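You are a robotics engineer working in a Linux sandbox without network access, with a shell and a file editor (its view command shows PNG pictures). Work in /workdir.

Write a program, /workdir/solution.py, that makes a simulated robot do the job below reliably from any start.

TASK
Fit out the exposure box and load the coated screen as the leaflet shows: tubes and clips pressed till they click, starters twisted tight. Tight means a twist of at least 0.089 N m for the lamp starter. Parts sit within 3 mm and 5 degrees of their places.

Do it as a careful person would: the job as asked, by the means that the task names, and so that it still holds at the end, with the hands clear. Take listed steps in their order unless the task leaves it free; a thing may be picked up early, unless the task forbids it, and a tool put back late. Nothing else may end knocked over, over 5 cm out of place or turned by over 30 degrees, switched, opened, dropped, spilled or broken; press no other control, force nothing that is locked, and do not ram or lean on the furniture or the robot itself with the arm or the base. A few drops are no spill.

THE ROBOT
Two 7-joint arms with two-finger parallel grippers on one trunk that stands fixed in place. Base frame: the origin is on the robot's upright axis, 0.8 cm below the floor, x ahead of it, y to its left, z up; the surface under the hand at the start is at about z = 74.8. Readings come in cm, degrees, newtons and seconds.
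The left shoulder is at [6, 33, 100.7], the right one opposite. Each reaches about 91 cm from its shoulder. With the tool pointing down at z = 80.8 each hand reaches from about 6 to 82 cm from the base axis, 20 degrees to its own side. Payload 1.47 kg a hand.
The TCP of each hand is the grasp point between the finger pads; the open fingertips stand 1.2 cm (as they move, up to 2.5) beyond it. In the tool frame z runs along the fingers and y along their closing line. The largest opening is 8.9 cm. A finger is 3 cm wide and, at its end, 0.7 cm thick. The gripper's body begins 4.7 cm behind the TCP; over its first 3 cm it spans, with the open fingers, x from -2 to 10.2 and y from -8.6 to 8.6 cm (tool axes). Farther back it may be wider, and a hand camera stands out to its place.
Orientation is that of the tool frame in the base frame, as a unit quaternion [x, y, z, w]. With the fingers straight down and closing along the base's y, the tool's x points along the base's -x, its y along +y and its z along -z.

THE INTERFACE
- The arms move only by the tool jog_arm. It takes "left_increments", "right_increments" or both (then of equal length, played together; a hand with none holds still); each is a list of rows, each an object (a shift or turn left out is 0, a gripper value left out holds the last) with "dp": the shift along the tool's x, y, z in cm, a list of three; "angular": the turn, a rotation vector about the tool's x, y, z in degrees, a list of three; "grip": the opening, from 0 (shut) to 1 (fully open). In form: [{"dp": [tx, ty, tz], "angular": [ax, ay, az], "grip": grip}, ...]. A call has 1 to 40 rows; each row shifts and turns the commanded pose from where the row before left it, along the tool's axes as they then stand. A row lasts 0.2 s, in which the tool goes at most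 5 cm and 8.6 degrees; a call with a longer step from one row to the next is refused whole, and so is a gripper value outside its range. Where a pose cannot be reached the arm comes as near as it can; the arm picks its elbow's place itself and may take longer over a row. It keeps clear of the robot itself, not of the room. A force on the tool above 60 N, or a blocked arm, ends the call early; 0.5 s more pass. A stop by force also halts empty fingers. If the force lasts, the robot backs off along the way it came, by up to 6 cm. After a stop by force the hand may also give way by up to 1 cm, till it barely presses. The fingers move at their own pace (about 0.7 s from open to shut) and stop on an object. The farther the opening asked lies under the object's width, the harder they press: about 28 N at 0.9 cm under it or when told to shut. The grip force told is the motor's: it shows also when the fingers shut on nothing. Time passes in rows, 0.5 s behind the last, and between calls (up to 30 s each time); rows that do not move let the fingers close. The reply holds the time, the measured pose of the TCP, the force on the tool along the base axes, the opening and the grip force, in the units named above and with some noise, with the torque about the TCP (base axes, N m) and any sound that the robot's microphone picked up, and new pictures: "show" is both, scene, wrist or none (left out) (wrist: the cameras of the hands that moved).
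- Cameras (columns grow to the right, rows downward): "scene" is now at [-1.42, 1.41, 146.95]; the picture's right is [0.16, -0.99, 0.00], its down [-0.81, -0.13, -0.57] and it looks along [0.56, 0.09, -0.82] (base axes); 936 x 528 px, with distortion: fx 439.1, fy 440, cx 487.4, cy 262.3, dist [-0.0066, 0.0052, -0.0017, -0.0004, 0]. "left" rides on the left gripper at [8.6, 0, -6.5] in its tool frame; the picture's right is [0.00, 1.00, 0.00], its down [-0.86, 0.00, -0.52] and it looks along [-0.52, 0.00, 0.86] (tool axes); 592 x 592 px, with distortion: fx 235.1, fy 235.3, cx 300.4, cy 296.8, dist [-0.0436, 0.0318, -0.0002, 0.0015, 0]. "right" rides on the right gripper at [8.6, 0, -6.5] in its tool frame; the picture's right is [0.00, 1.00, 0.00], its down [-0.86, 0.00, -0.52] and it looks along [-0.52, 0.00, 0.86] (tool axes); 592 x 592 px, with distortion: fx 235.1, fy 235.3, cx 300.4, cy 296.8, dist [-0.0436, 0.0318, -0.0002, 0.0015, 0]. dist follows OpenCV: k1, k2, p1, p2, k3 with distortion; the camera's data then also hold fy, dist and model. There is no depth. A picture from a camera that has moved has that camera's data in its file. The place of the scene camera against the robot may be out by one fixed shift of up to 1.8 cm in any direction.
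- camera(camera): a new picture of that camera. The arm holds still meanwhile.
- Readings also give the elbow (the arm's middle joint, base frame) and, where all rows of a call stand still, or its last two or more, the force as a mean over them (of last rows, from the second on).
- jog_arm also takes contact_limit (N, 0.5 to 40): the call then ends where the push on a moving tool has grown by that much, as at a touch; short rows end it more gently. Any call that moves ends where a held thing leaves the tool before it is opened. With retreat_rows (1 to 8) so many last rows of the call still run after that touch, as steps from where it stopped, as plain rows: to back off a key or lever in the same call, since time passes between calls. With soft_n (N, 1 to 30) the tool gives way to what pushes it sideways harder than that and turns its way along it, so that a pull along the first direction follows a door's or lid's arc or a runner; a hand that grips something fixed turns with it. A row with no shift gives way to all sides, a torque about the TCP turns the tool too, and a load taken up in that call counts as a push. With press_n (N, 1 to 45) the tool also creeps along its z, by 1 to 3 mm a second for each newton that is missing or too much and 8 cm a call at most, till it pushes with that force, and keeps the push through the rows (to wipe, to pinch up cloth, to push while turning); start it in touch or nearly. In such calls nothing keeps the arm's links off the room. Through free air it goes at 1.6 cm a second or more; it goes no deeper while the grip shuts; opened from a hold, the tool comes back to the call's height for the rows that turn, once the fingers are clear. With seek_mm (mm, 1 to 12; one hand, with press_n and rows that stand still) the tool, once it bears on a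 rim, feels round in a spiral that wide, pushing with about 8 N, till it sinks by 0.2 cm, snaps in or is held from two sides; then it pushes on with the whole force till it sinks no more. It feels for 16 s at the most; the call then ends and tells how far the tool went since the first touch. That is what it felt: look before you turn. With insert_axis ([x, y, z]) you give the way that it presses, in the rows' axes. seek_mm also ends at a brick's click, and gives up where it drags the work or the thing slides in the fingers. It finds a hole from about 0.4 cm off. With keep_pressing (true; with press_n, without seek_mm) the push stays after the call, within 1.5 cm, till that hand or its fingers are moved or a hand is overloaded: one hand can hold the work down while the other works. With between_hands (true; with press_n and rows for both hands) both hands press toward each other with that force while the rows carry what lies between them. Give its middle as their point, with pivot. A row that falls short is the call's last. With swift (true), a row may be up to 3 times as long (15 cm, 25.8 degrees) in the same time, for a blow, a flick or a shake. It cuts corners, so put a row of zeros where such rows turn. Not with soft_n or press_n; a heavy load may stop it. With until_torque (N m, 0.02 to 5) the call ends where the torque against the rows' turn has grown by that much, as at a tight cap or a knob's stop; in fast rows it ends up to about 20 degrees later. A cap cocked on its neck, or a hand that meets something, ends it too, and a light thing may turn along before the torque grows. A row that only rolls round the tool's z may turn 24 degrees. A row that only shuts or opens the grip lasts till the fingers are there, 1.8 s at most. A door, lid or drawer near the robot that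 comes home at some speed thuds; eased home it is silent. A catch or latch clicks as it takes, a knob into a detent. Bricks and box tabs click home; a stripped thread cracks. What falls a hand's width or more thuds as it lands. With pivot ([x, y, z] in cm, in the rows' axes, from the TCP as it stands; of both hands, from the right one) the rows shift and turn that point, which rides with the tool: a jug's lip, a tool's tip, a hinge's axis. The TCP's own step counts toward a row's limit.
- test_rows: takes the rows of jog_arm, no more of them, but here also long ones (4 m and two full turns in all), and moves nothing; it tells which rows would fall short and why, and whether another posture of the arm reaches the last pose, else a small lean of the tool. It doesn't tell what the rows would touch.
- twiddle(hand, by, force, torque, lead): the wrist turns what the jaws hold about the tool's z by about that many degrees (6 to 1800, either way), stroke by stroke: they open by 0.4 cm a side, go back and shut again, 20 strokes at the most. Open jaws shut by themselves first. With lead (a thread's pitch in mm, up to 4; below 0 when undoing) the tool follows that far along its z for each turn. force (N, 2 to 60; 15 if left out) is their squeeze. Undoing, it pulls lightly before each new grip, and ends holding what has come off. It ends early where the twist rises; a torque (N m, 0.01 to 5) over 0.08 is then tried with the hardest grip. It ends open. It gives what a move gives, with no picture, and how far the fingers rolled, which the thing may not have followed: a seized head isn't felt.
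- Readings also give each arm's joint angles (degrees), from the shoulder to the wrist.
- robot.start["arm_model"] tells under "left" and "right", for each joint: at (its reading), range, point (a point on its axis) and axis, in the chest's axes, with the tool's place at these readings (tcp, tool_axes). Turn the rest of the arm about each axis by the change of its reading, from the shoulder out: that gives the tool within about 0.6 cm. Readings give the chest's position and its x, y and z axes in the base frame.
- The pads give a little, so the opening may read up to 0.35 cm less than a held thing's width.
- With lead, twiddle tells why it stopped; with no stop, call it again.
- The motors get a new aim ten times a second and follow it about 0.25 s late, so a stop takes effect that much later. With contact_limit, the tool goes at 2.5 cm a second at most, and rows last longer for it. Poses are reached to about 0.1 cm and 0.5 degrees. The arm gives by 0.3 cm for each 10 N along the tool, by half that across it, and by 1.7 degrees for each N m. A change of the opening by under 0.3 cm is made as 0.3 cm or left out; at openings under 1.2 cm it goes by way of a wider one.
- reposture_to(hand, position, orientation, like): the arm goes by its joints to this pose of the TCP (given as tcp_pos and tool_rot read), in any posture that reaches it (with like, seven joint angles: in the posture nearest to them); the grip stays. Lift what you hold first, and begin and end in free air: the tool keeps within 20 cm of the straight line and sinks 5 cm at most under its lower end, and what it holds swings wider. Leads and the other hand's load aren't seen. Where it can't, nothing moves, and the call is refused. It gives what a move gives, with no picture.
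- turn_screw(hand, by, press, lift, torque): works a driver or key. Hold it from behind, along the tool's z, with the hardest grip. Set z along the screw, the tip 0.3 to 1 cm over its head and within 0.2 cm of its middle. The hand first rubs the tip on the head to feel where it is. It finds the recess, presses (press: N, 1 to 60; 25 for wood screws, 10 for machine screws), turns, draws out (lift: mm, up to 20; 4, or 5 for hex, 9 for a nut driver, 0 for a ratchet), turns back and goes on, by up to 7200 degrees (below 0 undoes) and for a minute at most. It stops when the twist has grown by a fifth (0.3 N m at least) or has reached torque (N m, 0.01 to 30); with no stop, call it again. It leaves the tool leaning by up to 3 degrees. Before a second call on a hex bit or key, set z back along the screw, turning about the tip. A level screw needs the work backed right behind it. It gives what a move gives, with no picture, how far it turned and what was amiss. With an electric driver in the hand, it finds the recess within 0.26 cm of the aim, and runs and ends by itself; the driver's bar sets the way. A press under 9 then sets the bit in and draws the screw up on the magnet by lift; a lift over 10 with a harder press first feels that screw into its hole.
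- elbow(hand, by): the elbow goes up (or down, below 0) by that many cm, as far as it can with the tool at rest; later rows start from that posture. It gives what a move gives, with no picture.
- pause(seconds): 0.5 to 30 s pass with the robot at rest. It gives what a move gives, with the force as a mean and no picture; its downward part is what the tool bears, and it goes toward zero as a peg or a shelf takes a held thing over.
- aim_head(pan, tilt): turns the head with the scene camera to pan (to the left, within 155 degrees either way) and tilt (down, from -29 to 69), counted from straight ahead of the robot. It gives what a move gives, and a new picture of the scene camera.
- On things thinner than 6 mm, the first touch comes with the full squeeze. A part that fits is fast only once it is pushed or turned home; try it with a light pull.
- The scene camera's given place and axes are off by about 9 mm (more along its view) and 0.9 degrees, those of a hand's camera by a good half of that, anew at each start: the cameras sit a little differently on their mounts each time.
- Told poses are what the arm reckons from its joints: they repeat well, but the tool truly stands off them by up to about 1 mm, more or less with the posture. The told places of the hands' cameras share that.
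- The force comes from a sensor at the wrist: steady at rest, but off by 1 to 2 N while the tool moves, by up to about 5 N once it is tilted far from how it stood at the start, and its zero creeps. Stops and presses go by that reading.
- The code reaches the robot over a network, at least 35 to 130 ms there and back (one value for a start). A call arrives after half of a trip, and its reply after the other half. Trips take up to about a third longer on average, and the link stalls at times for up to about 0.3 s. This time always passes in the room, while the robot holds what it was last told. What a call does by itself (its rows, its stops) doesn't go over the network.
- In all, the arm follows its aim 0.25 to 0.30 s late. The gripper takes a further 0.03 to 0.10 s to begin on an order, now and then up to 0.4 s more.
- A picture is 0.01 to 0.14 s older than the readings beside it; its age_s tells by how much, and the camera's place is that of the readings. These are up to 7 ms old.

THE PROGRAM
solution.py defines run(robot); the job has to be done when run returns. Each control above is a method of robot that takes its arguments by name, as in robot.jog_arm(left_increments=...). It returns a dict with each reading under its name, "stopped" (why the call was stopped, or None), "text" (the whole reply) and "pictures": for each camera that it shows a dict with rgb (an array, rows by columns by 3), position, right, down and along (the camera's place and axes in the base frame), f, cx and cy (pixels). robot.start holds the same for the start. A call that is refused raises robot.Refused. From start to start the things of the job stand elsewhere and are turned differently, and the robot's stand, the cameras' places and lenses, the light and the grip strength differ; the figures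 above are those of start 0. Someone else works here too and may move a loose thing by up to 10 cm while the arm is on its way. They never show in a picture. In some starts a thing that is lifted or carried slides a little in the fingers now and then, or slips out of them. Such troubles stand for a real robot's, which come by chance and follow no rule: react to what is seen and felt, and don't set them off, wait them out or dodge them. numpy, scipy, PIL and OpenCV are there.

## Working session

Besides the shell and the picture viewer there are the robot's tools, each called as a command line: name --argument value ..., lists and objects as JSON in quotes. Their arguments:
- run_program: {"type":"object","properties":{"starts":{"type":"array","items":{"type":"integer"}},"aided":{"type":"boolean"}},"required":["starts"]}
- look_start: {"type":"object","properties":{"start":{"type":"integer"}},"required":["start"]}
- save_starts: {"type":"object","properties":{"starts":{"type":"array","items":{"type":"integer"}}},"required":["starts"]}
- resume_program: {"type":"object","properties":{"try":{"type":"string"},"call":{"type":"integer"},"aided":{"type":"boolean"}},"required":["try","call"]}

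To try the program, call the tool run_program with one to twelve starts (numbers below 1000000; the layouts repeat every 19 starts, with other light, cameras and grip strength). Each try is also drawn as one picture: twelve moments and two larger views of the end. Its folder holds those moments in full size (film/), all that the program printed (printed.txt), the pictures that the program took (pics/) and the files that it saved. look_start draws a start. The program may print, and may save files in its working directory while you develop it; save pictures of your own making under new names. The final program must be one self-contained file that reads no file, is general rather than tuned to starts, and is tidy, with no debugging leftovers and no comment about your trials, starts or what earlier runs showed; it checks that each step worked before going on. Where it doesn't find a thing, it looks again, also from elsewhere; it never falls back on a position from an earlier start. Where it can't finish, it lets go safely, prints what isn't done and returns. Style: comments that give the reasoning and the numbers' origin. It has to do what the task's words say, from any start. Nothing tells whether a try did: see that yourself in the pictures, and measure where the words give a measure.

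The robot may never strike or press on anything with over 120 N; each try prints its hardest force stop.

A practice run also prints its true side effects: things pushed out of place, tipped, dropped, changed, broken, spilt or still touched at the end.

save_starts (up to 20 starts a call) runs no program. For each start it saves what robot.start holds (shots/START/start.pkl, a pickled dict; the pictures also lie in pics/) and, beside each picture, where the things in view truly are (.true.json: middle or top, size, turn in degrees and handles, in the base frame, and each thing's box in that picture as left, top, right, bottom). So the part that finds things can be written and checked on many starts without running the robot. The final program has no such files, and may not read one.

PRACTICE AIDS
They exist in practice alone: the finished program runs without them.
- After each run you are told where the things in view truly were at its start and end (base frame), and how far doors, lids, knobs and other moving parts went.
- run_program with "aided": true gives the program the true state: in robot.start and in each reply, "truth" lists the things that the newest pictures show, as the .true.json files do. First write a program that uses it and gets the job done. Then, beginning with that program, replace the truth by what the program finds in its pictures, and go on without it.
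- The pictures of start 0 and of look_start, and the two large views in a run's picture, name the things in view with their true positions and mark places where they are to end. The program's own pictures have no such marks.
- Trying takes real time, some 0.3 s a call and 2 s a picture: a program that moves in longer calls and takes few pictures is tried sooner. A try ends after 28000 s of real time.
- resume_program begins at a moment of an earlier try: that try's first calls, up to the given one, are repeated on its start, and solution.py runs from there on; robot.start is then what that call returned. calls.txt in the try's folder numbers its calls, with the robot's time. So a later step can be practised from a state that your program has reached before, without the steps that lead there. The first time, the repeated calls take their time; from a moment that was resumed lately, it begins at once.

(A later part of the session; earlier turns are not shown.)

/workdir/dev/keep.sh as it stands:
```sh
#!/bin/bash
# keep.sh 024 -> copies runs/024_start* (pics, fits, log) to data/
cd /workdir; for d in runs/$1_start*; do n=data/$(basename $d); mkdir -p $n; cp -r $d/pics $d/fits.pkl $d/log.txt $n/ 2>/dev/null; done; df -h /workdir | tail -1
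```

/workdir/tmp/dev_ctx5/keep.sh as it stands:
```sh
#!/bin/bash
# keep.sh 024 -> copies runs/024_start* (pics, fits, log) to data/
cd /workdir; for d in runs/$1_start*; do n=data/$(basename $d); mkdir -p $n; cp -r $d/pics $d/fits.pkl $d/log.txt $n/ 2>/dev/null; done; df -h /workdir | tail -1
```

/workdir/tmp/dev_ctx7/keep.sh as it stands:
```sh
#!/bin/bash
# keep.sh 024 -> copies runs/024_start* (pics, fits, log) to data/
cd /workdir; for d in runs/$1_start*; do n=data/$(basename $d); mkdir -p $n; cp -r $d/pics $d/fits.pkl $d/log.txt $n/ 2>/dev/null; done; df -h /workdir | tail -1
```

run_program --starts '[39,44,46,47,48,49,51,53,55,59]' --aided true

```text
start 39: the program ran to its end; ended at 1793 s after 1205 calls; force stops 0; side effects: none; picture: runs/032_start39/film.png
truly, at the start (base frame, cm): exposure box middle [48.7, 20.7, 77.2], turned -91.0 degrees; acrylic pane middle [43.5, 61.4, 75.4], turned -91.0 degrees; coated screen middle [75.7, 64.3, 74.9], turned 64.0 degrees; pressure pad middle [71.3, -18.8, 76.6], turned 77.0 degrees; steel weight middle [67.8, 0.6, 76.8], turned 97.0 degrees; steel weight middle [55.5, -10.9, 77.0], turned 155.0 degrees; lamp tube middle [33.3, -13.9, 75.1], turned -91.0 degrees; lamp tube middle [38.0, -14.0, 75.1], turned -91.0 degrees; lamp tube middle [42.7, -14.1, 75.1], turned -91.0 degrees; lamp starter middle [49.0, -2.8, 75.7], turned 89.0 degrees; lamp starter middle [48.8, -8.2, 75.7], turned 89.0 degrees; lamp starter middle [47.1, -11.5, 74.9], turned 80.0 degrees; pane clip middle [41.0, 0.3, 74.7], turned 119.0 degrees; pane clip middle [48.4, -25.8, 74.8], turned 89.0 degrees; pane clip middle [59.0, -19.7, 74.8], turned -143.0 degrees; pane clip middle [59.9, -29.7, 74.5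], turned 162.0 degrees
truly, at the end (base frame, cm): exposure box middle [48.6, 20.7, 77.2], turned -92.0 degrees; acrylic pane middle [48.7, 20.7, 81.0], turned -92.0 degrees; coated screen middle [48.7, 20.7, 81.1], turned 89.0 degrees; pressure pad middle [48.7, 20.6, 82.9], turned 89.0 degrees; steel weight middle [49.0, 28.6, 86.3], turned 127.0 degrees; steel weight middle [48.6, 12.7, 86.3], turned 169.0 degrees; lamp tube middle [54.9, 23.6, 76.4], turned -92.0 degrees; lamp tube middle [42.5, 23.9, 76.4], turned -92.0 degrees; lamp starter middle [42.1, 8.7, 77.1], turned 58.0 degrees; lamp starter middle [48.3, 8.6, 77.1], turned 102.0 degrees; lamp starter middle [54.5, 8.4, 77.1], turned -10.0 degrees; pane clip middle [35.8, 32.1, 80.9], turned -155.0 degrees; pane clip middle [61.4, 9.4, 80.9], turned 43.0 degrees; pane clip middle [35.2, 10.1, 80.9], turned -99.0 degrees; pane clip middle [62.0, 31.4, 80.9], turned 157.0 degrees; pane board middle [52.9, 61.2, 73.6], turned -91.0 degrees
pane clip: the pane clip does not go home
All parts are fitted.
calls 1205 pics 124 time 1793 cpu 126

start 44: the program ran to its end; ended at 1477 s after 925 calls; force stops 0; side effects: none; picture: runs/032_start44/film.png
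truly, at the start (base frame, cm): exposure box middle [54.8, 21.5, 78.8], turned -93.0 degrees; acrylic pane middle [51.7, 62.2, 77.1], turned 85.0 degrees; coated screen middle [82.8, 67.4, 76.6], turned 57.0 degrees; pressure pad middle [77.9, -20.8, 78.3], turned -50.0 degrees; steel weight middle [62.0, -3.9, 78.7], turned 84.0 degrees; steel weight middle [61.2, -11.8, 78.7], turned 84.0 degrees; lamp tube middle [39.5, -12.2, 76.8], turned -96.0 degrees; lamp tube middle [44.1, -12.7, 76.8], turned -96.0 degrees; lamp tube middle [48.8, -13.1, 76.8], turned -96.0 degrees; lamp starter middle [55.9, -2.3, 77.3], turned 84.0 degrees; lamp starter middle [57.0, -6.6, 76.6], turned 79.0 degrees; lamp starter middle [56.5, -10.9, 76.6], turned 93.0 degrees; pane clip middle [54.6, -17.3, 76.5], turned 45.0 degrees; pane clip middle [47.1, -27.6, 76.4], turned -58.0 degrees; pane clip middle [60.8, -19.5, 76.5], turned 84.0 degrees; pane clip middle [57.4, -34.4, 75.9], turned -96.0 degrees
truly, at the end (base frame, cm): exposure box middle [54.8, 21.5, 78.8], turned -94.0 degrees; acrylic pane middle [54.8, 21.5, 82.7], turned 86.0 degrees; coated screen middle [54.9, 21.5, 82.7], turned 86.0 degrees; pressure pad middle [54.9, 21.4, 84.6], turned 86.0 degrees; steel weight middle [54.5, 13.4, 87.9], turned 96.0 degrees; steel weight middle [55.4, 29.4, 87.9], turned 125.0 degrees; lamp tube middle [48.8, 24.9, 78.1], turned -94.0 degrees; lamp tube middle [61.2, 24.1, 78.1], turned -94.0 degrees; lamp starter middle [47.8, 9.7, 78.8], turned 51.0 degrees; lamp starter middle [60.2, 8.9, 78.8], turned 13.0 degrees; pane clip middle [42.4, 33.3, 82.6], turned 86.0 degrees; pane clip middle [68.6, 31.6, 82.6], turned -30.0 degrees; pane clip middle [67.1, 9.7, 82.6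], turned 170.0 degrees; pane clip middle [41.0, 11.4, 82.6], turned -40.0 degrees
All parts are fitted.
calls 925 pics 108 time 1477 cpu 108

start 46: the program ran to its end; ended at 1696 s after 1138 calls; force stops 0; side effects: none; picture: runs/032_start46/film.png
truly, at the start (base frame, cm): exposure box middle [50.6, 17.7, 78.8], turned -92.0 degrees; acrylic pane middle [46.4, 55.2, 77.1], turned -93.0 degrees; coated screen middle [74.1, 55.6, 76.6], turned -62.0 degrees; pressure pad middle [76.6, -21.7, 78.1], turned -109.0 degrees; steel weight middle [63.7, -10.1, 78.7], turned 130.0 degrees; steel weight middle [58.5, -16.6, 78.7], turned 86.0 degrees; lamp tube middle [36.7, -17.4, 76.8], turned -94.0 degrees; lamp tube middle [41.4, -17.7, 76.8], turned -94.0 degrees; lamp tube middle [46.1, -18.1, 76.8], turned -94.0 degrees; lamp starter middle [41.9, -4.0, 76.6], turned 122.0 degrees; lamp starter middle [52.6, -12.5, 77.3], turned 86.0 degrees; lamp starter middle [52.1, -17.9, 77.3], turned 86.0 degrees; pane clip middle [51.7, -23.8, 76.5], turned 86.0 degrees; pane clip middle [51.3, -32.1, 76.5], turned -51.0 degrees; pane clip middle [63.3, -24.5, 76.5], turned 41.0 degrees; pane clip middle [57.4, -32.7, 76.5], turned 123.0 degrees
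truly, at the end (base frame, cm): exposure box middle [50.6, 17.7, 78.8], turned -92.0 degrees; acrylic pane middle [50.6, 17.7, 82.7], turned -92.0 degrees; coated screen middle [50.7, 17.6, 82.7], turned -92.0 degrees; pressure pad middle [50.7, 17.5, 84.6], turned -92.0 degrees; steel weight middle [50.4, 9.4, 87.9], turned 157.0 degrees; steel weight middle [51.1, 25.5, 87.9], turned 128.0 degrees; lamp tube middle [56.9, 20.5, 78.0], turned -92.0 degrees; lamp tube middle [44.5, 20.9, 78.0], turned -92.0 degrees; lamp starter middle [56.4, 5.3, 78.7], turned -12.0 degrees; lamp starter middle [44.0, 5.7, 78.7], turned 39.0 degrees; lamp starter middle [50.2, 5.5, 78.7], turned 68.0 degrees; pane clip middle [64.1, 28.2, 82.6], turned 128.0 degrees; pane clip middle [63.3, 6.3, 82.6], turned 56.0 degrees; pane clip middle [37.9, 29.2, 82.6], turned 38.0 degrees; pane clip middle [37.1, 7.2, 82.6], turned -179.0 degrees; pane board middle [55.8, 54.6, 75.2], turned -93.0 degrees
steel weight: the steel weight is not in its place
steel weight: the steel weight is not in its place
steel weight: the steel weight slipped out of the fingers
All parts are fitted.
calls 1138 pics 122 time 1696 cpu 140

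start 47: the program ran to its end; ended at 1526 s after 966 calls; force stops 0; side effects: none; picture: runs/032_start47/film.png
truly, at the start (base frame, cm): exposure box middle [49.8, 25.2, 77.3], turned -75.0 degrees; acrylic pane middle [34.3, 64.1, 75.5], turned -76.0 degrees; coated screen middle [60.9, 75.9, 75.1], turned -40.0 degrees; pressure pad middle [81.8, -3.1, 76.6], turned -23.0 degrees; steel weight middle [60.7, 2.3, 77.1], turned 101.0 degrees; steel weight middle [61.0, -4.2, 77.1], turned -170.0 degrees; lamp tube middle [41.4, -12.1, 75.3], turned -79.0 degrees; lamp tube middle [46.0, -11.2, 75.3], turned -79.0 degrees; lamp tube middle [50.6, -10.3, 75.3], turned -79.0 degrees; lamp starter middle [54.4, 2.1, 75.8], turned 101.0 degrees; lamp starter middle [53.0, -3.7, 75.1], turned 17.0 degrees; lamp starter middle [56.4, -8.5, 75.8], turned 101.0 degrees; pane clip middle [57.5, -14.3, 74.9], turned 101.0 degrees; pane clip middle [50.0, -25.6, 74.7], turned -155.0 degrees; pane clip middle [65.0, -12.3, 74.9], turned 34.0 degrees; pane clip middle [66.9, -27.8, 74.3], turned -44.0 degrees
truly, at the end (base frame, cm): exposure box middle [49.7, 25.3, 77.3], turned -75.0 degrees; acrylic pane middle [49.7, 25.2, 81.1], turned -75.0 degrees; coated screen middle [49.7, 25.2, 81.2], turned -75.0 degrees; pressure pad middle [49.7, 25.2, 83.0], turned -75.0 degrees; steel weight middle [47.7, 32.9, 86.4], turned 131.0 degrees; steel weight middle [51.7, 17.5, 86.4], turned -155.0 degrees; lamp tube middle [54.9, 29.7, 76.5], turned -75.0 degrees; lamp tube middle [42.9, 26.6, 76.5], turned -75.0 degrees; lamp starter middle [58.8, 15.1, 77.2], turned -70.0 degrees; lamp starter middle [46.8, 11.9, 77.2], turned 85.0 degrees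; pane clip middle [65.2, 18.0, 81.1], turned 115.0 degrees; pane clip middle [59.5, 39.3, 81.1], turned -171.0 degrees; pane clip middle [34.2, 32.5, 81.1], turned 109.0 degrees; pane clip middle [39.8, 11.3, 81.1], turned 16.0 degrees; pane board middle [43.4, 66.3, 73.7], turned -76.0 degrees
All parts are fitted.
calls 966 pics 109 time 1526 cpu 102

start 48: the program ran to its end; ended at 2601 s after 1656 calls; force stops 0; side effects: ex pad is still touched; picture: runs/032_start48/film.png
truly, at the start (base frame, cm): exposure box middle [51.5, 25.8, 78.7], turned -83.0 degrees; acrylic pane middle [40.5, 65.7, 76.9], turned -87.0 degrees; coated screen middle [71.7, 68.6, 76.5], turned -169.0 degrees; pressure pad middle [72.7, -8.7, 78.2], turned -87.0 degrees; steel weight middle [62.2, 1.3, 78.5], turned 93.0 degrees; steel weight middle [62.6, -6.7, 78.5], turned 93.0 degrees; lamp tube middle [41.1, -10.3, 76.7], turned -87.0 degrees; lamp tube middle [45.8, -10.1, 76.7], turned -87.0 degrees; lamp tube middle [50.5, -9.9, 76.7], turned -87.0 degrees; lamp starter middle [58.4, 6.8, 75.9], turned -154.0 degrees; lamp starter middle [56.9, -3.8, 76.4], turned 101.0 degrees; lamp starter middle [56.5, -8.9, 77.2], turned 93.0 degrees; pane clip middle [57.2, -15.7, 76.3], turned -50.0 degrees; pane clip middle [60.2, -23.3, 76.3], turned 171.0 degrees; pane clip middle [63.3, -14.4, 76.3], turned 93.0 degrees; pane clip middle [71.4, -31.8, 75.7], turned 154.0 degrees
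truly, at the end (base frame, cm): exposure box middle [51.5, 25.8, 78.7], turned -83.0 degrees; acrylic pane middle [51.4, 25.7, 82.5], turned -83.0 degrees; coated screen middle [51.4, 25.7, 82.6], turned 97.0 degrees; pressure pad middle [51.3, 25.7, 86.6], turned -83.0 degrees; steel weight middle [62.2, 1.3, 78.5], turned 93.0 degrees; steel weight middle [62.6, -6.7, 78.5], turned 93.0 degrees; lamp tube middle [45.0, 28.0, 77.9], turned -83.0 degrees; lamp starter middle [46.8, 12.9, 78.6], turned -60.0 degrees; pane clip middle [65.8, 16.4, 82.5], turned -18.0 degrees; pane clip middle [39.8, 13.3, 82.5], turned -153.0 degrees; pane clip middle [63.2, 38.3, 82.5], turned 143.0 degrees; pane clip middle [37.2, 35.1, 82.5], turned 73.0 degrees; lamp board middle [57.7, -9.5, 75.6], turned -87.0 degrees; exposure leaflet middle [90.5, 24.7, 88.1], turned -82.0 degrees; pane board middle [49.9, 66.3, 75.1], turned -87.0 degrees
pane clip: the pane clip does not go home
pane clip: the pane clip is not where it was
pane clip: the pane clip does not go home
^^^^^^^^^^^^^^^^^^^
  File "solution.py", line 902, in nudge
    return self.jog([{"dp": (vec(*shift) @ R).tolist(), "angular": (vec(*spin) @ R).tolist()}, STILL, STILL])
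           ~~~~~~~~^^^^^^^^^^^^^^^^^^^^^^^^^^^^^^^^^^^^^^^^^^^^^^^^^^^^^^^^^^^^^^^^^^^^^^^^^^^^^^^^^^^^^^^^^^
  File "solution.py", line 845, in jog
    reply = self.read(self.robot.jog_arm(**{self.side + "_increments": rows[k:k + 40]}, **options))
                      ~~~~~~~~~~~~~~~~~~^^^^^^^^^^^^^^^^^^^^^^^^^^^^^^^^^^^^^^^^^^^^^^^^^^^^^^^^^^
  File "solution.py", line 1854, in g
    if _S['t'] > 2600: raise RuntimeError('dev time cap')
                       ^^^^^^^^^^^^^^^^^^^^^^^^^^^^^^^^^^
RuntimeError: dev time cap

calls 1656 pics 150 time 2600 cpu 148

start 49: the program ran to its end; ended at 1366 s after 856 calls; force stops 0; side effects: none; picture: runs/032_start49/film.png
truly, at the start (base frame, cm): exposure box middle [46.9, 26.7, 77.0], turned -76.0 degrees; acrylic pane middle [30.6, 61.9, 75.2], turned -75.0 degrees; coated screen middle [52.8, 67.8, 74.8], turned -75.0 degrees; pressure pad middle [79.0, -3.4, 76.4], turned -111.0 degrees; steel weight middle [58.9, 7.9, 76.8], turned -173.0 degrees; steel weight middle [61.8, -3.0, 76.8], turned 104.0 degrees; lamp tube middle [41.5, -10.9, 75.0], turned -76.0 degrees; lamp tube middle [46.0, -9.7, 75.0], turned -76.0 degrees; lamp tube middle [50.6, -8.5, 75.0], turned -76.0 degrees; lamp starter middle [53.5, 4.1, 75.5], turned 104.0 degrees; lamp starter middle [53.0, -2.0, 74.8], turned 22.0 degrees; lamp starter middle [56.2, -6.3, 75.5], turned 104.0 degrees; pane clip middle [66.3, -11.7, 74.6], turned -157.0 degrees; pane clip middle [47.7, -24.7, 74.4], turned 68.0 degrees; pane clip middle [60.2, -17.4, 74.6], turned 69.0 degrees; pane clip middle [67.7, -31.2, 74.0], turned -167.0 degrees
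truly, at the end (base frame, cm): exposure box middle [46.9, 26.7, 77.0], turned -76.0 degrees; acrylic pane middle [46.9, 26.7, 80.8], turned -76.0 degrees; coated screen middle [46.9, 26.7, 80.9], turned -76.0 degrees; pressure pad middle [47.0, 26.6, 82.7], turned -76.0 degrees; steel weight middle [45.0, 34.4, 86.1], turned -129.0 degrees; steel weight middle [48.9, 18.9, 86.1], turned 119.0 degrees; lamp tube middle [52.2, 31.1, 76.2], turned -76.0 degrees; lamp tube middle [40.1, 28.1, 76.2], turned -75.0 degrees; lamp starter middle [49.9, 14.9, 76.9], turned 73.0 degrees; lamp starter middle [55.9, 16.4, 76.9], turned -51.0 degrees; lamp starter middle [43.9, 13.3, 76.9], turned 89.0 degrees; pane clip middle [31.5, 34.1, 80.8], turned -68.0 degrees; pane clip middle [56.8, 40.6, 80.8], turned -147.0 degrees; pane clip middle [62.3, 19.3, 80.8], turned 129.0 degrees; pane clip middle [36.9, 12.8, 80.8], turned -108.0 degrees; pane board middle [39.7, 64.3, 73.4], turned -75.0 degrees
All parts are fitted.
calls 856 pics 105 time 1366 cpu 100

start 51: the program ran to its end; ended at 2601 s after 1739 calls; force stops 0; side effects: ex clip1 is still touched; picture: runs/032_start51/film.png
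truly, at the start (base frame, cm): exposure box middle [62.2, 8.9, 77.0], turned -99.0 degrees; acrylic pane middle [55.5, 50.0, 75.2], turned -98.0 degrees; coated screen middle [81.3, 48.7, 74.8], turned 91.0 degrees; pressure pad middle [77.5, -33.5, 76.4], turned 51.0 degrees; steel weight middle [68.8, -14.3, 76.8], turned -22.0 degrees; steel weight middle [60.9, -24.2, 76.8], turned 83.0 degrees; lamp tube middle [39.2, -23.8, 75.0], turned -97.0 degrees; lamp tube middle [43.8, -24.4, 75.0], turned -97.0 degrees; lamp tube middle [48.5, -25.1, 75.0], turned -97.0 degrees; lamp starter middle [57.4, -36.9, 74.7], turned 120.0 degrees; lamp starter middle [55.3, -19.8, 75.5], turned 83.0 degrees; lamp starter middle [55.9, -24.7, 74.7], turned 105.0 degrees; pane clip middle [53.8, -31.0, 74.6], turned 83.0 degrees; pane clip middle [47.0, -38.9, 74.6], turned -16.0 degrees; pane clip middle [60.2, -31.8, 74.6], turned 83.0 degrees; pane clip middle [60.7, -46.9, 74.0], turned 74.0 degrees
truly, at the end (base frame, cm): exposure box middle [62.2, 8.9, 77.0], turned -99.0 degrees; acrylic pane middle [62.2, 8.8, 80.8], turned -99.0 degrees; coated screen middle [81.3, 48.7, 74.8], turned 91.0 degrees; pressure pad middle [77.5, -33.5, 76.4], turned 51.0 degrees; steel weight middle [68.8, -14.3, 76.8], turned -22.0 degrees; steel weight middle [60.9, -24.2, 76.8], turned 83.0 degrees; lamp tube middle [62.7, 11.9, 76.2], turned -99.0 degrees; lamp tube middle [68.8, 10.9, 76.2], turned -99.0 degrees; lamp tube middle [56.5, 12.9, 76.2], turned -99.0 degrees; lamp starter middle [60.2, -3.1, 76.9], turned -94.0 degrees; lamp starter middle [66.3, -4.1, 76.9], turned 58.0 degrees; lamp starter middle [54.1, -2.1, 76.9], turned -19.0 degrees; pane clip middle [73.3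, -4.1, 80.7], turned -107.0 degrees; pane clip middle [76.9, 17.4, 81.8], turned 65.0 degrees; pane clip middle [47.5, 0.2, 80.7], turned 104.0 degrees; pane clip middle [51.0, 21.9, 80.7], turned -159.0 degrees
pane clip: the pane clip does not go home
pane clip: the pane clip does not go home
pane clip: the pane clip does not go home
pane clip: the pane clip is not where it was
^^^^^^^^^^^^^^^^^^^
  File "solution.py", line 902, in nudge
    return self.jog([{"dp": (vec(*shift) @ R).tolist(), "angular": (vec(*spin) @ R).tolist()}, STILL, STILL])
           ~~~~~~~~^^^^^^^^^^^^^^^^^^^^^^^^^^^^^^^^^^^^^^^^^^^^^^^^^^^^^^^^^^^^^^^^^^^^^^^^^^^^^^^^^^^^^^^^^^
  File "solution.py", line 845, in jog
    reply = self.read(self.robot.jog_arm(**{self.side + "_increments": rows[k:k + 40]}, **options))
                      ~~~~~~~~~~~~~~~~~~^^^^^^^^^^^^^^^^^^^^^^^^^^^^^^^^^^^^^^^^^^^^^^^^^^^^^^^^^^
  File "solution.py", line 1854, in g
    if _S['t'] > 2600: raise RuntimeError('dev time cap')
                       ^^^^^^^^^^^^^^^^^^^^^^^^^^^^^^^^^^
RuntimeError: dev time cap

calls 1739 pics 128 time 2601 cpu 132

start 53: the program ran to its end; ended at 1841 s after 1205 calls; force stops 0; side effects: none; picture: runs/032_start53/film.png
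truly, at the start (base frame, cm): exposure box middle [59.1, 12.1, 77.1], turned -3.0 degrees; acrylic pane middle [50.8, 54.1, 75.3], turned 93.0 degrees; coated screen middle [73.9, 45.9, 74.9], turned -91.0 degrees; pressure pad middle [77.1, -30.0, 76.5], turned -93.0 degrees; steel weight middle [66.1, -9.0, 76.7], turned -130.0 degrees; steel weight middle [61.3, -22.2, 76.9], turned 88.0 degrees; lamp tube middle [39.5, -23.9, 75.1], turned -92.0 degrees; lamp tube middle [44.2, -24.1, 75.1], turned -92.0 degrees; lamp tube middle [48.9, -24.3, 75.1], turned -92.0 degrees; lamp starter middle [59.9, -30.2, 74.8], turned 80.0 degrees; lamp starter middle [55.2, -18.4, 75.6], turned 88.0 degrees; lamp starter middle [55.7, -25.4, 74.8], turned 81.0 degrees; pane clip middle [54.8, -29.7, 74.7], turned 88.0 degrees; pane clip middle [54.5, -36.0, 74.7], turned 88.0 degrees; pane clip middle [65.9, -33.1, 74.7], turned 9.0 degrees; pane clip middle [67.4, -42.2, 74.1], turned 24.0 degrees
truly, at the end (base frame, cm): exposure box middle [59.1, 12.0, 77.1], turned -3.0 degrees; acrylic pane middle [59.1, 12.0, 80.9], turned -3.0 degrees; coated screen middle [59.2, 12.0, 81.0], turned 177.0 degrees; pressure pad middle [59.4, 12.1, 82.8], turned -3.0 degrees; steel weight middle [67.4, 11.7, 86.2], turned -173.0 degrees; steel weight middle [51.4, 12.4, 86.2], turned 115.0 degrees; lamp tube middle [56.5, 18.3, 76.3], turned -3.0 degrees; lamp tube middle [56.1, 12.2, 76.3], turned -3.0 degrees; lamp tube middle [55.8, 6.0, 76.3], turned 177.0 degrees; lamp starter middle [71.7, 17.5, 77.0], turned -53.0 degrees; pane clip middle [48.9, 25.7, 80.9], turned -142.0 degrees; pane clip middle [47.4, -0.5, 80.9], turned 130.0 degrees; pane clip middle [70.9, 24.4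, 80.9], turned 36.0 degrees; pane clip middle [69.3, -1.7, 80.9], turned 19.0 degrees
lamp starter: the lamp starter is not where it was
pane clip: the pane clip does not go home
pane clip: no hand can take the pane clip to its place
All parts are fitted.
calls 1205 pics 123 time 1840 cpu 125

start 55: the program ran to its end; ended at 1510 s after 957 calls; force stops 0; side effects: none; picture: runs/032_start55/film.png
truly, at the start (base frame, cm): exposure box middle [52.7, 25.0, 77.1], turned 17.0 degrees; acrylic pane middle [37.6, 60.4, 75.4], turned -71.0 degrees; coated screen middle [62.0, 70.6, 74.9], turned 90.0 degrees; pressure pad middle [81.1, -4.5, 76.6], turned 23.0 degrees; steel weight middle [70.6, 5.3, 77.0], turned 158.0 degrees; steel weight middle [64.5, -7.5, 77.0], turned 104.0 degrees; lamp tube middle [44.1, -15.3, 75.1], turned -76.0 degrees; lamp tube middle [48.7, -14.1, 75.1], turned -76.0 degrees; lamp tube middle [53.2, -12.9, 75.1], turned -76.0 degrees; lamp starter middle [68.2, -16.5, 74.9], turned 53.0 degrees; lamp starter middle [57.6, -5.5, 75.6], turned 104.0 degrees; lamp starter middle [56.8, -10.4, 74.9], turned -117.0 degrees; pane clip middle [61.9, -17.5, 74.8], turned -34.0 degrees; pane clip middle [55.6, -27.2, 74.7], turned -157.0 degrees; pane clip middle [50.0, 1.5, 74.6], turned -53.0 degrees; pane clip middle [75.5, -27.1, 74.2], turned -157.0 degrees
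truly, at the end (base frame, cm): exposure box middle [52.7, 25.0, 77.1], turned 17.0 degrees; acrylic pane middle [52.7, 25.0, 81.0], turned -163.0 degrees; coated screen middle [52.7, 25.1, 81.0], turned 17.0 degrees; pressure pad middle [52.8, 24.9, 82.9], turned 17.0 degrees; steel weight middle [60.5, 27.3, 86.2], turned 175.0 degrees; steel weight middle [45.2, 22.6, 86.2], turned 122.0 degrees; lamp tube middle [51.6, 18.2, 76.3], turned 17.0 degrees; lamp tube middle [49.8, 24.1, 76.4], turned 17.0 degrees; lamp tube middle [48.0, 30.1, 76.3], turned 17.0 degrees; lamp starter middle [62.6, 34.4, 77.0], turned -53.0 degrees; pane clip middle [45.9, 9.3, 80.9], turned -4.0 degrees; pane clip middle [67.0, 15.6, 80.9], turned -17.0 degrees; pane clip middle [59.5, 40.7, 80.9], turned 30.0 degrees; pane clip middle [38.4, 34.4, 80.9], turned -96.0 degrees; pane board middle [43.0, 62.8, 73.5], turned -76.0 degrees
All parts are fitted.
calls 957 pics 108 time 1510 cpu 109

start 59: the program ran to its end; ended at 1431 s after 887 calls; force stops 0; side effects: none; picture: runs/032_start59/film.png
truly, at the start (base frame, cm): exposure box middle [63.0, 26.4, 78.7], turned 170.0 degrees; acrylic pane middle [64.7, 69.6, 77.0], turned -104.0 degrees; coated screen middle [87.1, 64.1, 76.5], turned -104.0 degrees; pressure pad middle [73.3, -9.6, 78.2], turned -101.0 degrees; steel weight middle [65.6, 2.7, 78.6], turned 79.0 degrees; steel weight middle [64.0, -5.2, 78.6], turned 79.0 degrees; lamp tube middle [42.3, -3.4, 76.7], turned -101.0 degrees; lamp tube middle [46.9, -4.3, 76.7], turned -101.0 degrees; lamp tube middle [51.5, -5.2, 76.7], turned -101.0 degrees; lamp starter middle [49.5, 8.8, 76.5], turned -4.0 degrees; lamp starter middle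 [58.6, -0.4, 77.2], turned 79.0 degrees; lamp starter middle [55.6, -6.1, 76.5], turned 31.0 degrees; pane clip middle [56.9, -12.2, 76.4], turned -115.0 degrees; pane clip middle [43.9, -18.5, 76.2], turned -161.0 degrees; pane clip middle [62.8, -12.8, 76.4], turned 79.0 degrees; pane clip middle [63.3, -30.6, 75.8], turned -53.0 degrees
truly, at the end (base frame, cm): exposure box middle [62.9, 26.4, 78.7], turned 170.0 degrees; acrylic pane middle [63.0, 26.4, 82.6], turned 170.0 degrees; coated screen middle [63.0, 26.4, 82.6], turned 170.0 degrees; pressure pad middle [63.1, 26.3, 84.5], turned -10.0 degrees; steel weight middle [71.0, 24.7, 87.8], turned 98.0 degrees; steel weight middle [55.3, 27.7, 87.8], turned 98.0 degrees; lamp tube middle [64.8, 19.8, 77.9], turned -10.0 degrees; lamp tube middle [66.9, 32.0, 77.9], turned -10.0 degrees; lamp starter middle [50.9, 28.5, 78.6], turned -17.0 degrees; lamp starter middle [51.9, 34.6, 78.6], turned 84.0 degrees; lamp starter middle [49.8, 22.4, 78.6], turned 155.0 degrees; pane clip middle [71.5, 11.6, 82.5], turned -94.0 degrees; pane clip middle [54.3, 41.2, 82.5], turned -56.0 degrees; pane clip middle [76.0, 37.4, 82.5], turned 127.0 degrees; pane clip middle [49.9, 15.4, 82.5], turned -11.0 degrees
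lamp starter: the lamp starter is not where it was
All parts are fitted.
calls 887 pics 100 time 1431 cpu 98
```

```bash
cd /workdir && dev/keep.sh 032; for s in 51; do awk '/===== pane clip/,/===== coated/' data/032_start$s/log.txt | grep -v "^.*  fit \|TEXT\|seek:" | cut -c1-190 | sed -n 1,150p; done
```

```text
/dev/vda        252G  8.0G   74G  10% /
[540 916 p60]  ===== pane clip
[540 916 p60]  pick pane clip@[ 60.22 -31.78  73.63] opt(right c0.0 lean0 op3.4 [ 60.22 -31.78  73.63]) opt(right c0.0 lean0 op3.4 [47.43  0.18 79.72])
[550 938 p62]   close_on right pane clip@[ 60.14 -31.81  73.57] 
[551 940 p62]    => w 1.76 F [ 0.2 -0.2  2.1] j [  9.  30.  -8. 112.   7.  38. -19.]
[552 941 p62]   => True WEIGHT pane clip 0.2 w 1.76
[552 941 p62]  place opt(right c0.0 lean0 op3.4 [47.43  0.18 79.72]) P[ 11.   -13.1    6.72]
[554 945 p63]   in hand pane clip step [-0.01 -0.    0.  ] [ 0. -0.  0.] share 0.78 was err [-0.08  0.02 -0.08] now err [-0.09  0.02 -0.08]
[556 948 p64]   in hand pane clip step [0.02 0.   0.01] [-0.  0. -0.] share 0.73 was err [-0.15  0.03 -0.04] now err [-0.13  0.04 -0.05]
[560 953 p64]   seat_clip right P[47.49  0.23 82.81]
[560 953 p64]    press P[47.49  0.23 82.81] 3.00
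[564 958 p64]     => 0.98 F [-2.3  -1.3   4.01] click False
[564 958 p64]    feel_for_hole right 12.00
[565 962 p64]     STOPPED jog_arm  it sank and bears again, or is held from two sides; the commanded pos
[566 963 p64]    press P[47.49  0.23 82.81] 45.00
[587 990 p64]     heard: snap
[587 990 p64]     => -0.06 F [ 0.48  0.39 36.74] click True
[587 990 p64]    => True off [-0.16 -0.1  -0.06] F [ 0.48  0.39 36.74] M [-0.08  0.12  0.  ] 
[594 999 p64]  pick pane clip@[ 60.75 -46.82  73.03] opt(right c1.3 lean12 op3.4 [ 60.75 -46.82  73.03]) opt(right c1.0 lean12 op3.4 [50.94 21.94 79.75])
[607 1020 p66]   close_on right pane clip@[ 60.68 -46.8   73.12] 
[608 1021 p66]    => w 1.76 F [-0.1  0.1 -0. ] j [  7.  34. -20. 112.  -1.  32.  67.]
[609 1023 p66]   => True WEIGHT pane clip 0.1 w 1.76
[609 1023 p66]  place opt(right c1.0 lean12 op3.4 [50.94 21.94 79.75]) P[-11.   -13.1    6.72]
[611 1030 p67]   in hand pane clip step [0. 0. 0.] [-0. -0. -0.] share 0.32 was err [-0.09  0.06  0.1 ] now err [-0.09  0.06  0.1 ]
[613 1033 p68]   in hand pane clip step [0. 0. 0.] [-0.  0. -0.] share 0.37 was err [-0.03  0.08  0.03] now err [-0.03  0.08  0.03]
[617 1037 p68]   seat_clip right P[50.94 21.9  83.07]
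[617 1037 p68]    press P[50.94 21.9  83.07] 3.00
[626 1049 p68]     => 0.16 F [-1.  -0.3  3.7] click False
[626 1049 p68]    press P[50.94 21.9  83.07] 45.00
[649 1078 p68]     heard: snap
[649 1078 p68]     => 0.02 F [ 1.38  1.67 31.23] click True
[649 1078 p68]    => True off [-0.04 -0.08  0.02] F [ 1.38  1.67 31.23] M [-0.02  0.   -0.04] 
[656 1087 p68]  pick pane clip@[ 46.97 -38.81  73.67] opt(right c1.3 lean12 op3.4 [ 46.97 -38.81  73.67]) opt(right c1.0 lean12 op3.4 [73.32 -3.97 79.81])
[669 1109 p70]   close_on right pane clip@[ 46.98 -38.83  73.72] 
[670 1110 p70]    => w 1.80 F [ 0.1  0.  -0. ] j [  8.  13. -12. 138. -17.  32. 116.]
[671 1112 p70]   => True WEIGHT pane clip 0.4 w 1.80
[671 1112 p70]  place opt(right c1.0 lean12 op3.4 [73.32 -3.97 79.81]) P[11.   13.1   6.72]
[673 1118 p71]   in hand pane clip step [-0.01  0.01 -0.  ] [-0. -0. -0.] share 0.56 was err [0.09 0.08 0.03] now err [0.09 0.07 0.03]
[675 1121 p72]   in hand pane clip step [0.01 0.   0.  ] [ 0.  0. -0.] share 0.47 was err [0.02 0.08 0.04] tilt 1 now err [0.02 0.08 0.04] tilt 1
[679 1125 p72]   seat_clip right P[73.1  -4.01 83.04]
[679 1125 p72]    press P[73.1  -4.01 83.04] 3.00
[683 1130 p72]     => 1.14 F [0.8 0.1 3.9] click False
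[683 1130 p72]    feel_for_hole right 12.00
[684 1133 p72]     STOPPED jog_arm  it sank and bears again, or is held from two sides; the commanded pos
[685 1134 p72]    press P[73.1  -4.01 83.04] 45.00
[711 1168 p72]     STOPPED jog_arm  the arm was blocked; the commanded pose is now the measured one
[725 1186 p72]     => 0.13 F [-0.32 -0.11 18.94] click False
[725 1186 p72]    => False off [ 0.02 -0.02  0.13] F [-0.32 -0.11 18.94] M [-0.07  0.03 -0.01] 
[725 1186 p72]   holds_fast right P[73.1  -4.01 83.04]
[735 1198 p72]    => False
[738 1203 p73]   in hand pane clip step [-0.72  0.01  0.56] [-0.  0. -0.] share 0.90 was err [0.06 0.13 0.05] tilt 3 now err [-0.48 -0.09 -0.65] tilt 3
[740 1206 p74]   in hand pane clip step [-0.01 -0.    0.  ] [ 0.  -0.1  0. ] share 1.00 was err [-0.5  -0.14 -0.6 ] tilt 3 now err [-0.52 -0.14 -0.6 ] tilt 3
[744 1210 p74]   seat_clip right P[73.63 -3.8  83.74]
[744 1210 p74]    press P[73.63 -3.8  83.74] 3.00
[752 1220 p74]     => 0.40 F [-0.5   0.19  3.71] click False
[752 1220 p74]    press P[73.63 -3.8  83.74] 45.00
[777 1253 p74]     STOPPED jog_arm  the arm was blocked; the commanded pose is now the measured one
[792 1272 p74]     => 0.39 F [ 0.38 -0.12 20.47] click False
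[792 1272 p74]    => False off [-0.18 -0.05  0.39] F [ 0.38 -0.12 20.47] M [-0.   0.1  0. ] 
[792 1272 p74]   holds_fast right P[73.63 -3.8  83.74]
[797 1278 p74]    => False
[800 1282 p75]   in hand pane clip step [ 0.01 -0.    0.  ] [0. 0. 0.] share 0.95 was err [-0.45 -0.15 -0.7 ] tilt 5 now err [-0.44 -0.15 -0.71] tilt 5
[802 1286 p76]   in hand pane clip step [-0.03 -0.   -0.  ] [ 0.  -0.2  0. ] share 1.00 was err [-0.51 -0.15 -0.69] tilt 5 now err [-0.54 -0.16 -0.69] tilt 5
[806 1291 p76]   seat_clip right P[73.79 -3.74 83.74]
[806 1291 p76]    press P[73.79 -3.74 83.74] 3.00
[814 1301 p76]     => 0.36 F [0.7 0.1 3.6] click False
[814 1301 p76]    press P[73.79 -3.74 83.74] 45.00
[838 1332 p76]     STOPPED jog_arm  the arm was blocked; the commanded pose is now the measured one
[854 1352 p76]     => 0.38 F [ 1.8   1.1  20.24] click False
[854 1352 p76]    => False off [-0.21 -0.14  0.38] F [ 1.8   1.1  20.24] M [-0.03 -0.04 -0.01] 
[854 1352 p76]   holds_fast right P[73.79 -3.74 83.74]
[859 1359 p76]    => False
[862 1363 p77]   in hand pane clip step [-0.  0.  0.] [-0. -0. -0.] share 0.95 was err [-0.54 -0.16 -0.73] tilt 5 now err [-0.54 -0.16 -0.73] tilt 5
[864 1367 p78]   in hand pane clip step [0.   0.01 0.01] [-0.  0. -0.] share 0.95 was err [-0.54 -0.17 -0.74] tilt 5 now err [-0.53 -0.18 -0.74] tilt 5
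[868 1372 p78]   seat_clip right P[73.49 -3.84 83.74]
[868 1372 p78]    press P[73.49 -3.84 83.74] 3.00
[876 1382 p78]     => 0.37 F [0.9  0.41 3.7 ] click False
[876 1382 p78]    press P[73.49 -3.84 83.74] 45.00
[901 1414 p78]     STOPPED jog_arm  the arm was blocked; the commanded pose is now the measured one
[916 1433 p78]     => 0.38 F [ 1.4  -0.09 19.15] click False
[916 1433 p78]    => False off [-0.14 -0.14  0.38] F [ 1.4  -0.09 19.15] M [ 0.01 -0.    0.01] 
[916 1433 p78]   holds_fast right P[73.49 -3.84 83.74]
[921 1440 p78]    => False
[922 1442 p78]   TROUBLE the pane clip does not go home
[922 1442 p78]  empty_hands
[922 1442 p78]   set_down opt(right c1.1 lean12 op3.4 [64.88 -1.72 79.76])
[924 1446 p79]    in hand pane clip step [ 0.  0. -0.] [-0.  0. -0.] share 0.45 was err [-0.51 -0.12 -0.63] tilt 4 now err [-0.51 -0.13 -0.62] tilt 4
[926 1450 p80]    in hand pane clip step [0.04 0.   0.01] [-0.   0.3 -0. ] share 0.62 was err [-0.45 -0.13 -0.65] tilt 4 now err [-0.41 -0.12 -0.66] tilt 4
[930 1454 p80]    press P[65.32 -1.52 83.72] 1.90
[940 1467 p80]     => -0.59 F [-1.1   0.39  3.79] click False
[942 1469 p80]  look_again pane clip
[948 1488 p83]   review  
[948 1488 p83]    => scr[81.2 48.8 73.6] pad[ 77.4 -33.4  73.5] cli[ 53.8 -31.1  73.7] wei[ 68.8 -14.3  73.7] wei[ 60.9 -24.2  73.7] cli[65.2 -1.4 79.7]
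[948 1488 p83]  pick pane clip@[65.18 -1.37 79.68] opt(right c1.7 lean12 op3.4 [65.18 -1.37 79.68]) opt(right c1.0 lean12 op3.4 [73.25 -3.9  79.83])
[959 1509 p85]   close_on right pane clip@[65.18 -1.41 79.8 ] 
[960 1510 p85]    => w 1.80 F [-0.2  0.1 -0.3] j [19. 40. 11. 88. -8. 41. -3.]
[961 1512 p85]   => True WEIGHT pane clip 0.5 w 1.80
[961 1512 p85]  place opt(right c1.0 lean12 op3.4 [73.25 -3.9  79.83]) P[11.   13.1   6.72]
[963 1514 p86]   in hand pane clip step [ 0. -0.  0.] [-0. -0. -0.] share 0.16 was err [-0.07  0.09 -0.02] now err [-0.07  0.09 -0.02]
[965 1518 p87]   in hand pane clip step [-0.02 -0.    0.  ] [ 0.  -0.1  0. ] share 0.79 was err [-0.04  0.03  0.06] now err [-0.06  0.03  0.06]
[969 1522 p87]   seat_clip right P[73.12 -4.01 83.08]
[969 1522 p87]    press P[73.12 -4.01 83.08] 3.00
[980 1536 p87]     => 0.15 F [ 1.6 -0.1  3.8] click False
[980 1536 p87]    press P[73.12 -4.01 83.08] 45.00
[1005 1568 p87]     STOPPED jog_arm  the arm was blocked; the commanded pose is now the measured one
[1020 1588 p87]     => 0.09 F [-0.09  0.1  19.43] click False
[1020 1588 p87]    => False off [-0.07 -0.07  0.09] F [-0.09  0.1  19.43] M [-0.03 -0.02  0.01] 
[1020 1588 p87]   holds_fast right P[73.12 -4.01 83.08]
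[1030 1600 p87]    => False
[1033 1604 p88]   in hand pane clip step [-0.47  0.01  0.46] [-0.  -0.5 -0. ] share 0.90 was err [0.01 0.09 0.03] tilt 3 now err [-0.33 -0.06 -0.52] tilt 3
[1035 1608 p89]   in hand pane clip step [-0.03  0.01 -0.01] [-0.  -0.2 -0. ] share 1.00 was err [-0.43 -0.03 -0.57] tilt 3 now err [-0.47 -0.05 -0.57] tilt 3
[1039 1612 p89]   seat_clip right P[73.46 -3.88 83.63]
[1039 1612 p89]    press P[73.46 -3.88 83.63] 3.00
[1046 1621 p89]     => 0.49 F [ 0.8 -0.3  4.3] click False
[1046 1621 p89]    press P[73.46 -3.88 83.63] 45.00
[1071 1654 p89]     STOPPED jog_arm  the arm was blocked; the commanded pose is now the measured one
[1086 1673 p89]     => 0.51 F [ 2.4   0.9  19.05] click False
[1086 1673 p89]    => False off [-0.18 -0.09  0.51] F [ 2.4   0.9  19.05] M [ 0.05 -0.03  0.01] 
[1086 1673 p89]   holds_fast right P[73.46 -3.88 83.63]
[1091 1679 p89]    => False
[1094 1683 p90]   in hand pane clip step [ 0.01 -0.    0.01] [0.  0.1 0. ] share 0.95 was err [-0.39 -0.06 -0.56] tilt 4 now err [-0.37 -0.06 -0.57] tilt 4
[1096 1686 p91]   in hand pane clip step [-0.    0.    0.01] [-0. -0. -0.] share 0.90 was err [-0.41 -0.1  -0.56] tilt 4 now err [-0.41 -0.1  -0.56] tilt 4
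[1100 1691 p91]   seat_clip right P[73.62 -3.81 83.63]
[1100 1691 p91]    press P[73.62 -3.81 83.63] 3.00
[1107 1700 p91]     => 0.48 F [-1.5   0.09  5.09] click False
[1107 1700 p91]    press P[73.62 -3.81 83.63] 45.00
[1132 1732 p91]     STOPPED jog_arm  the arm was blocked; the commanded pose is now the measured one
[1147 1751 p91]     => 0.50 F [-0.1  -0.11 20.05] click False
[1147 1751 p91]    => False off [-0.21 -0.09  0.5 ] F [-0.1  -0.11 20.05] M [0.07 0.11 0.  ] 
[1147 1751 p91]   holds_fast right P[73.62 -3.81 83.63]
[1152 1758 p91]    => False
[1155 1762 p92]   in hand pane clip step [-0.01 -0.01  0.  ] [ 0.  -0.1  0. ] share 0.95 was err [-0.43 -0.13 -0.56] tilt 4 now err [-0.45 -0.13 -0.57] tilt 4
[1157 1765 p93]   in hand pane clip step [-0.02  0.    0.  ] [-0.  -0.1 -0. ] share 1.00 was err [-0.44 -0.11 -0.55] tilt 4 now err [-0.45 -0.12 -0.55] tilt 4
[1161 1770 p93]   seat_clip right P[73.34 -3.92 83.66]
[1161 1770 p93]    press P[73.34 -3.92 83.66] 3.00
[1168 1779 p93]     => 0.43 F [-2.7 -1.1  3.2] click False
[1168 1779 p93]    press P[73.34 -3.92 83.66] 45.00
[1200 1820 p93]     STOPPED jog_arm  the arm was blocked; the commanded pose is now the measured one
[1208 1830 p93]     => -0.49 F [ 0.3   0.3  11.43] click False
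[1208 1830 p93]    => False off [-0.32 -0.17 -0.49] F [ 0.3   0.3  11.43] M [-0.07  0.03 -0.01] 
[1208 1830 p93]   holds_fast right P[73.34 -3.92 83.66]
[1218 1843 p93]    => False
[1219 1845 p93]   TROUBLE the pane clip does not go home
[1219 1845 p93]  empty_hands
[1219 1845 p93]   set_down opt(right c1.1 lean12 op3.4 [64.89 -1.73 79.79])
[1221 1850 p94]    in hand pane clip step [0.03 0.   0.01] [-0.   0.2 -0. ] share 0.46 was err [-0.41 -0.13 -0.64] tilt 3 now err [-0.38 -0.12 -0.65] tilt 3
[1223 1853 p95]    in hand pane clip step [ 0.03 -0.    0.01] [-0.   0.2  0. ] share 0.65 was err [-0.37 -0.06 -0.65] tilt 2 now err [-0.33 -0.04 -0.65] tilt 2
[1227 1858 p95]    press P[65.16 -1.61 83.64] 2.00
[1236 1869 p95]     => -0.57 F [0.5  0.8  2.81] click False
[1238 1871 p95]  look_again pane clip
[1244 1890 p98]   review  
```

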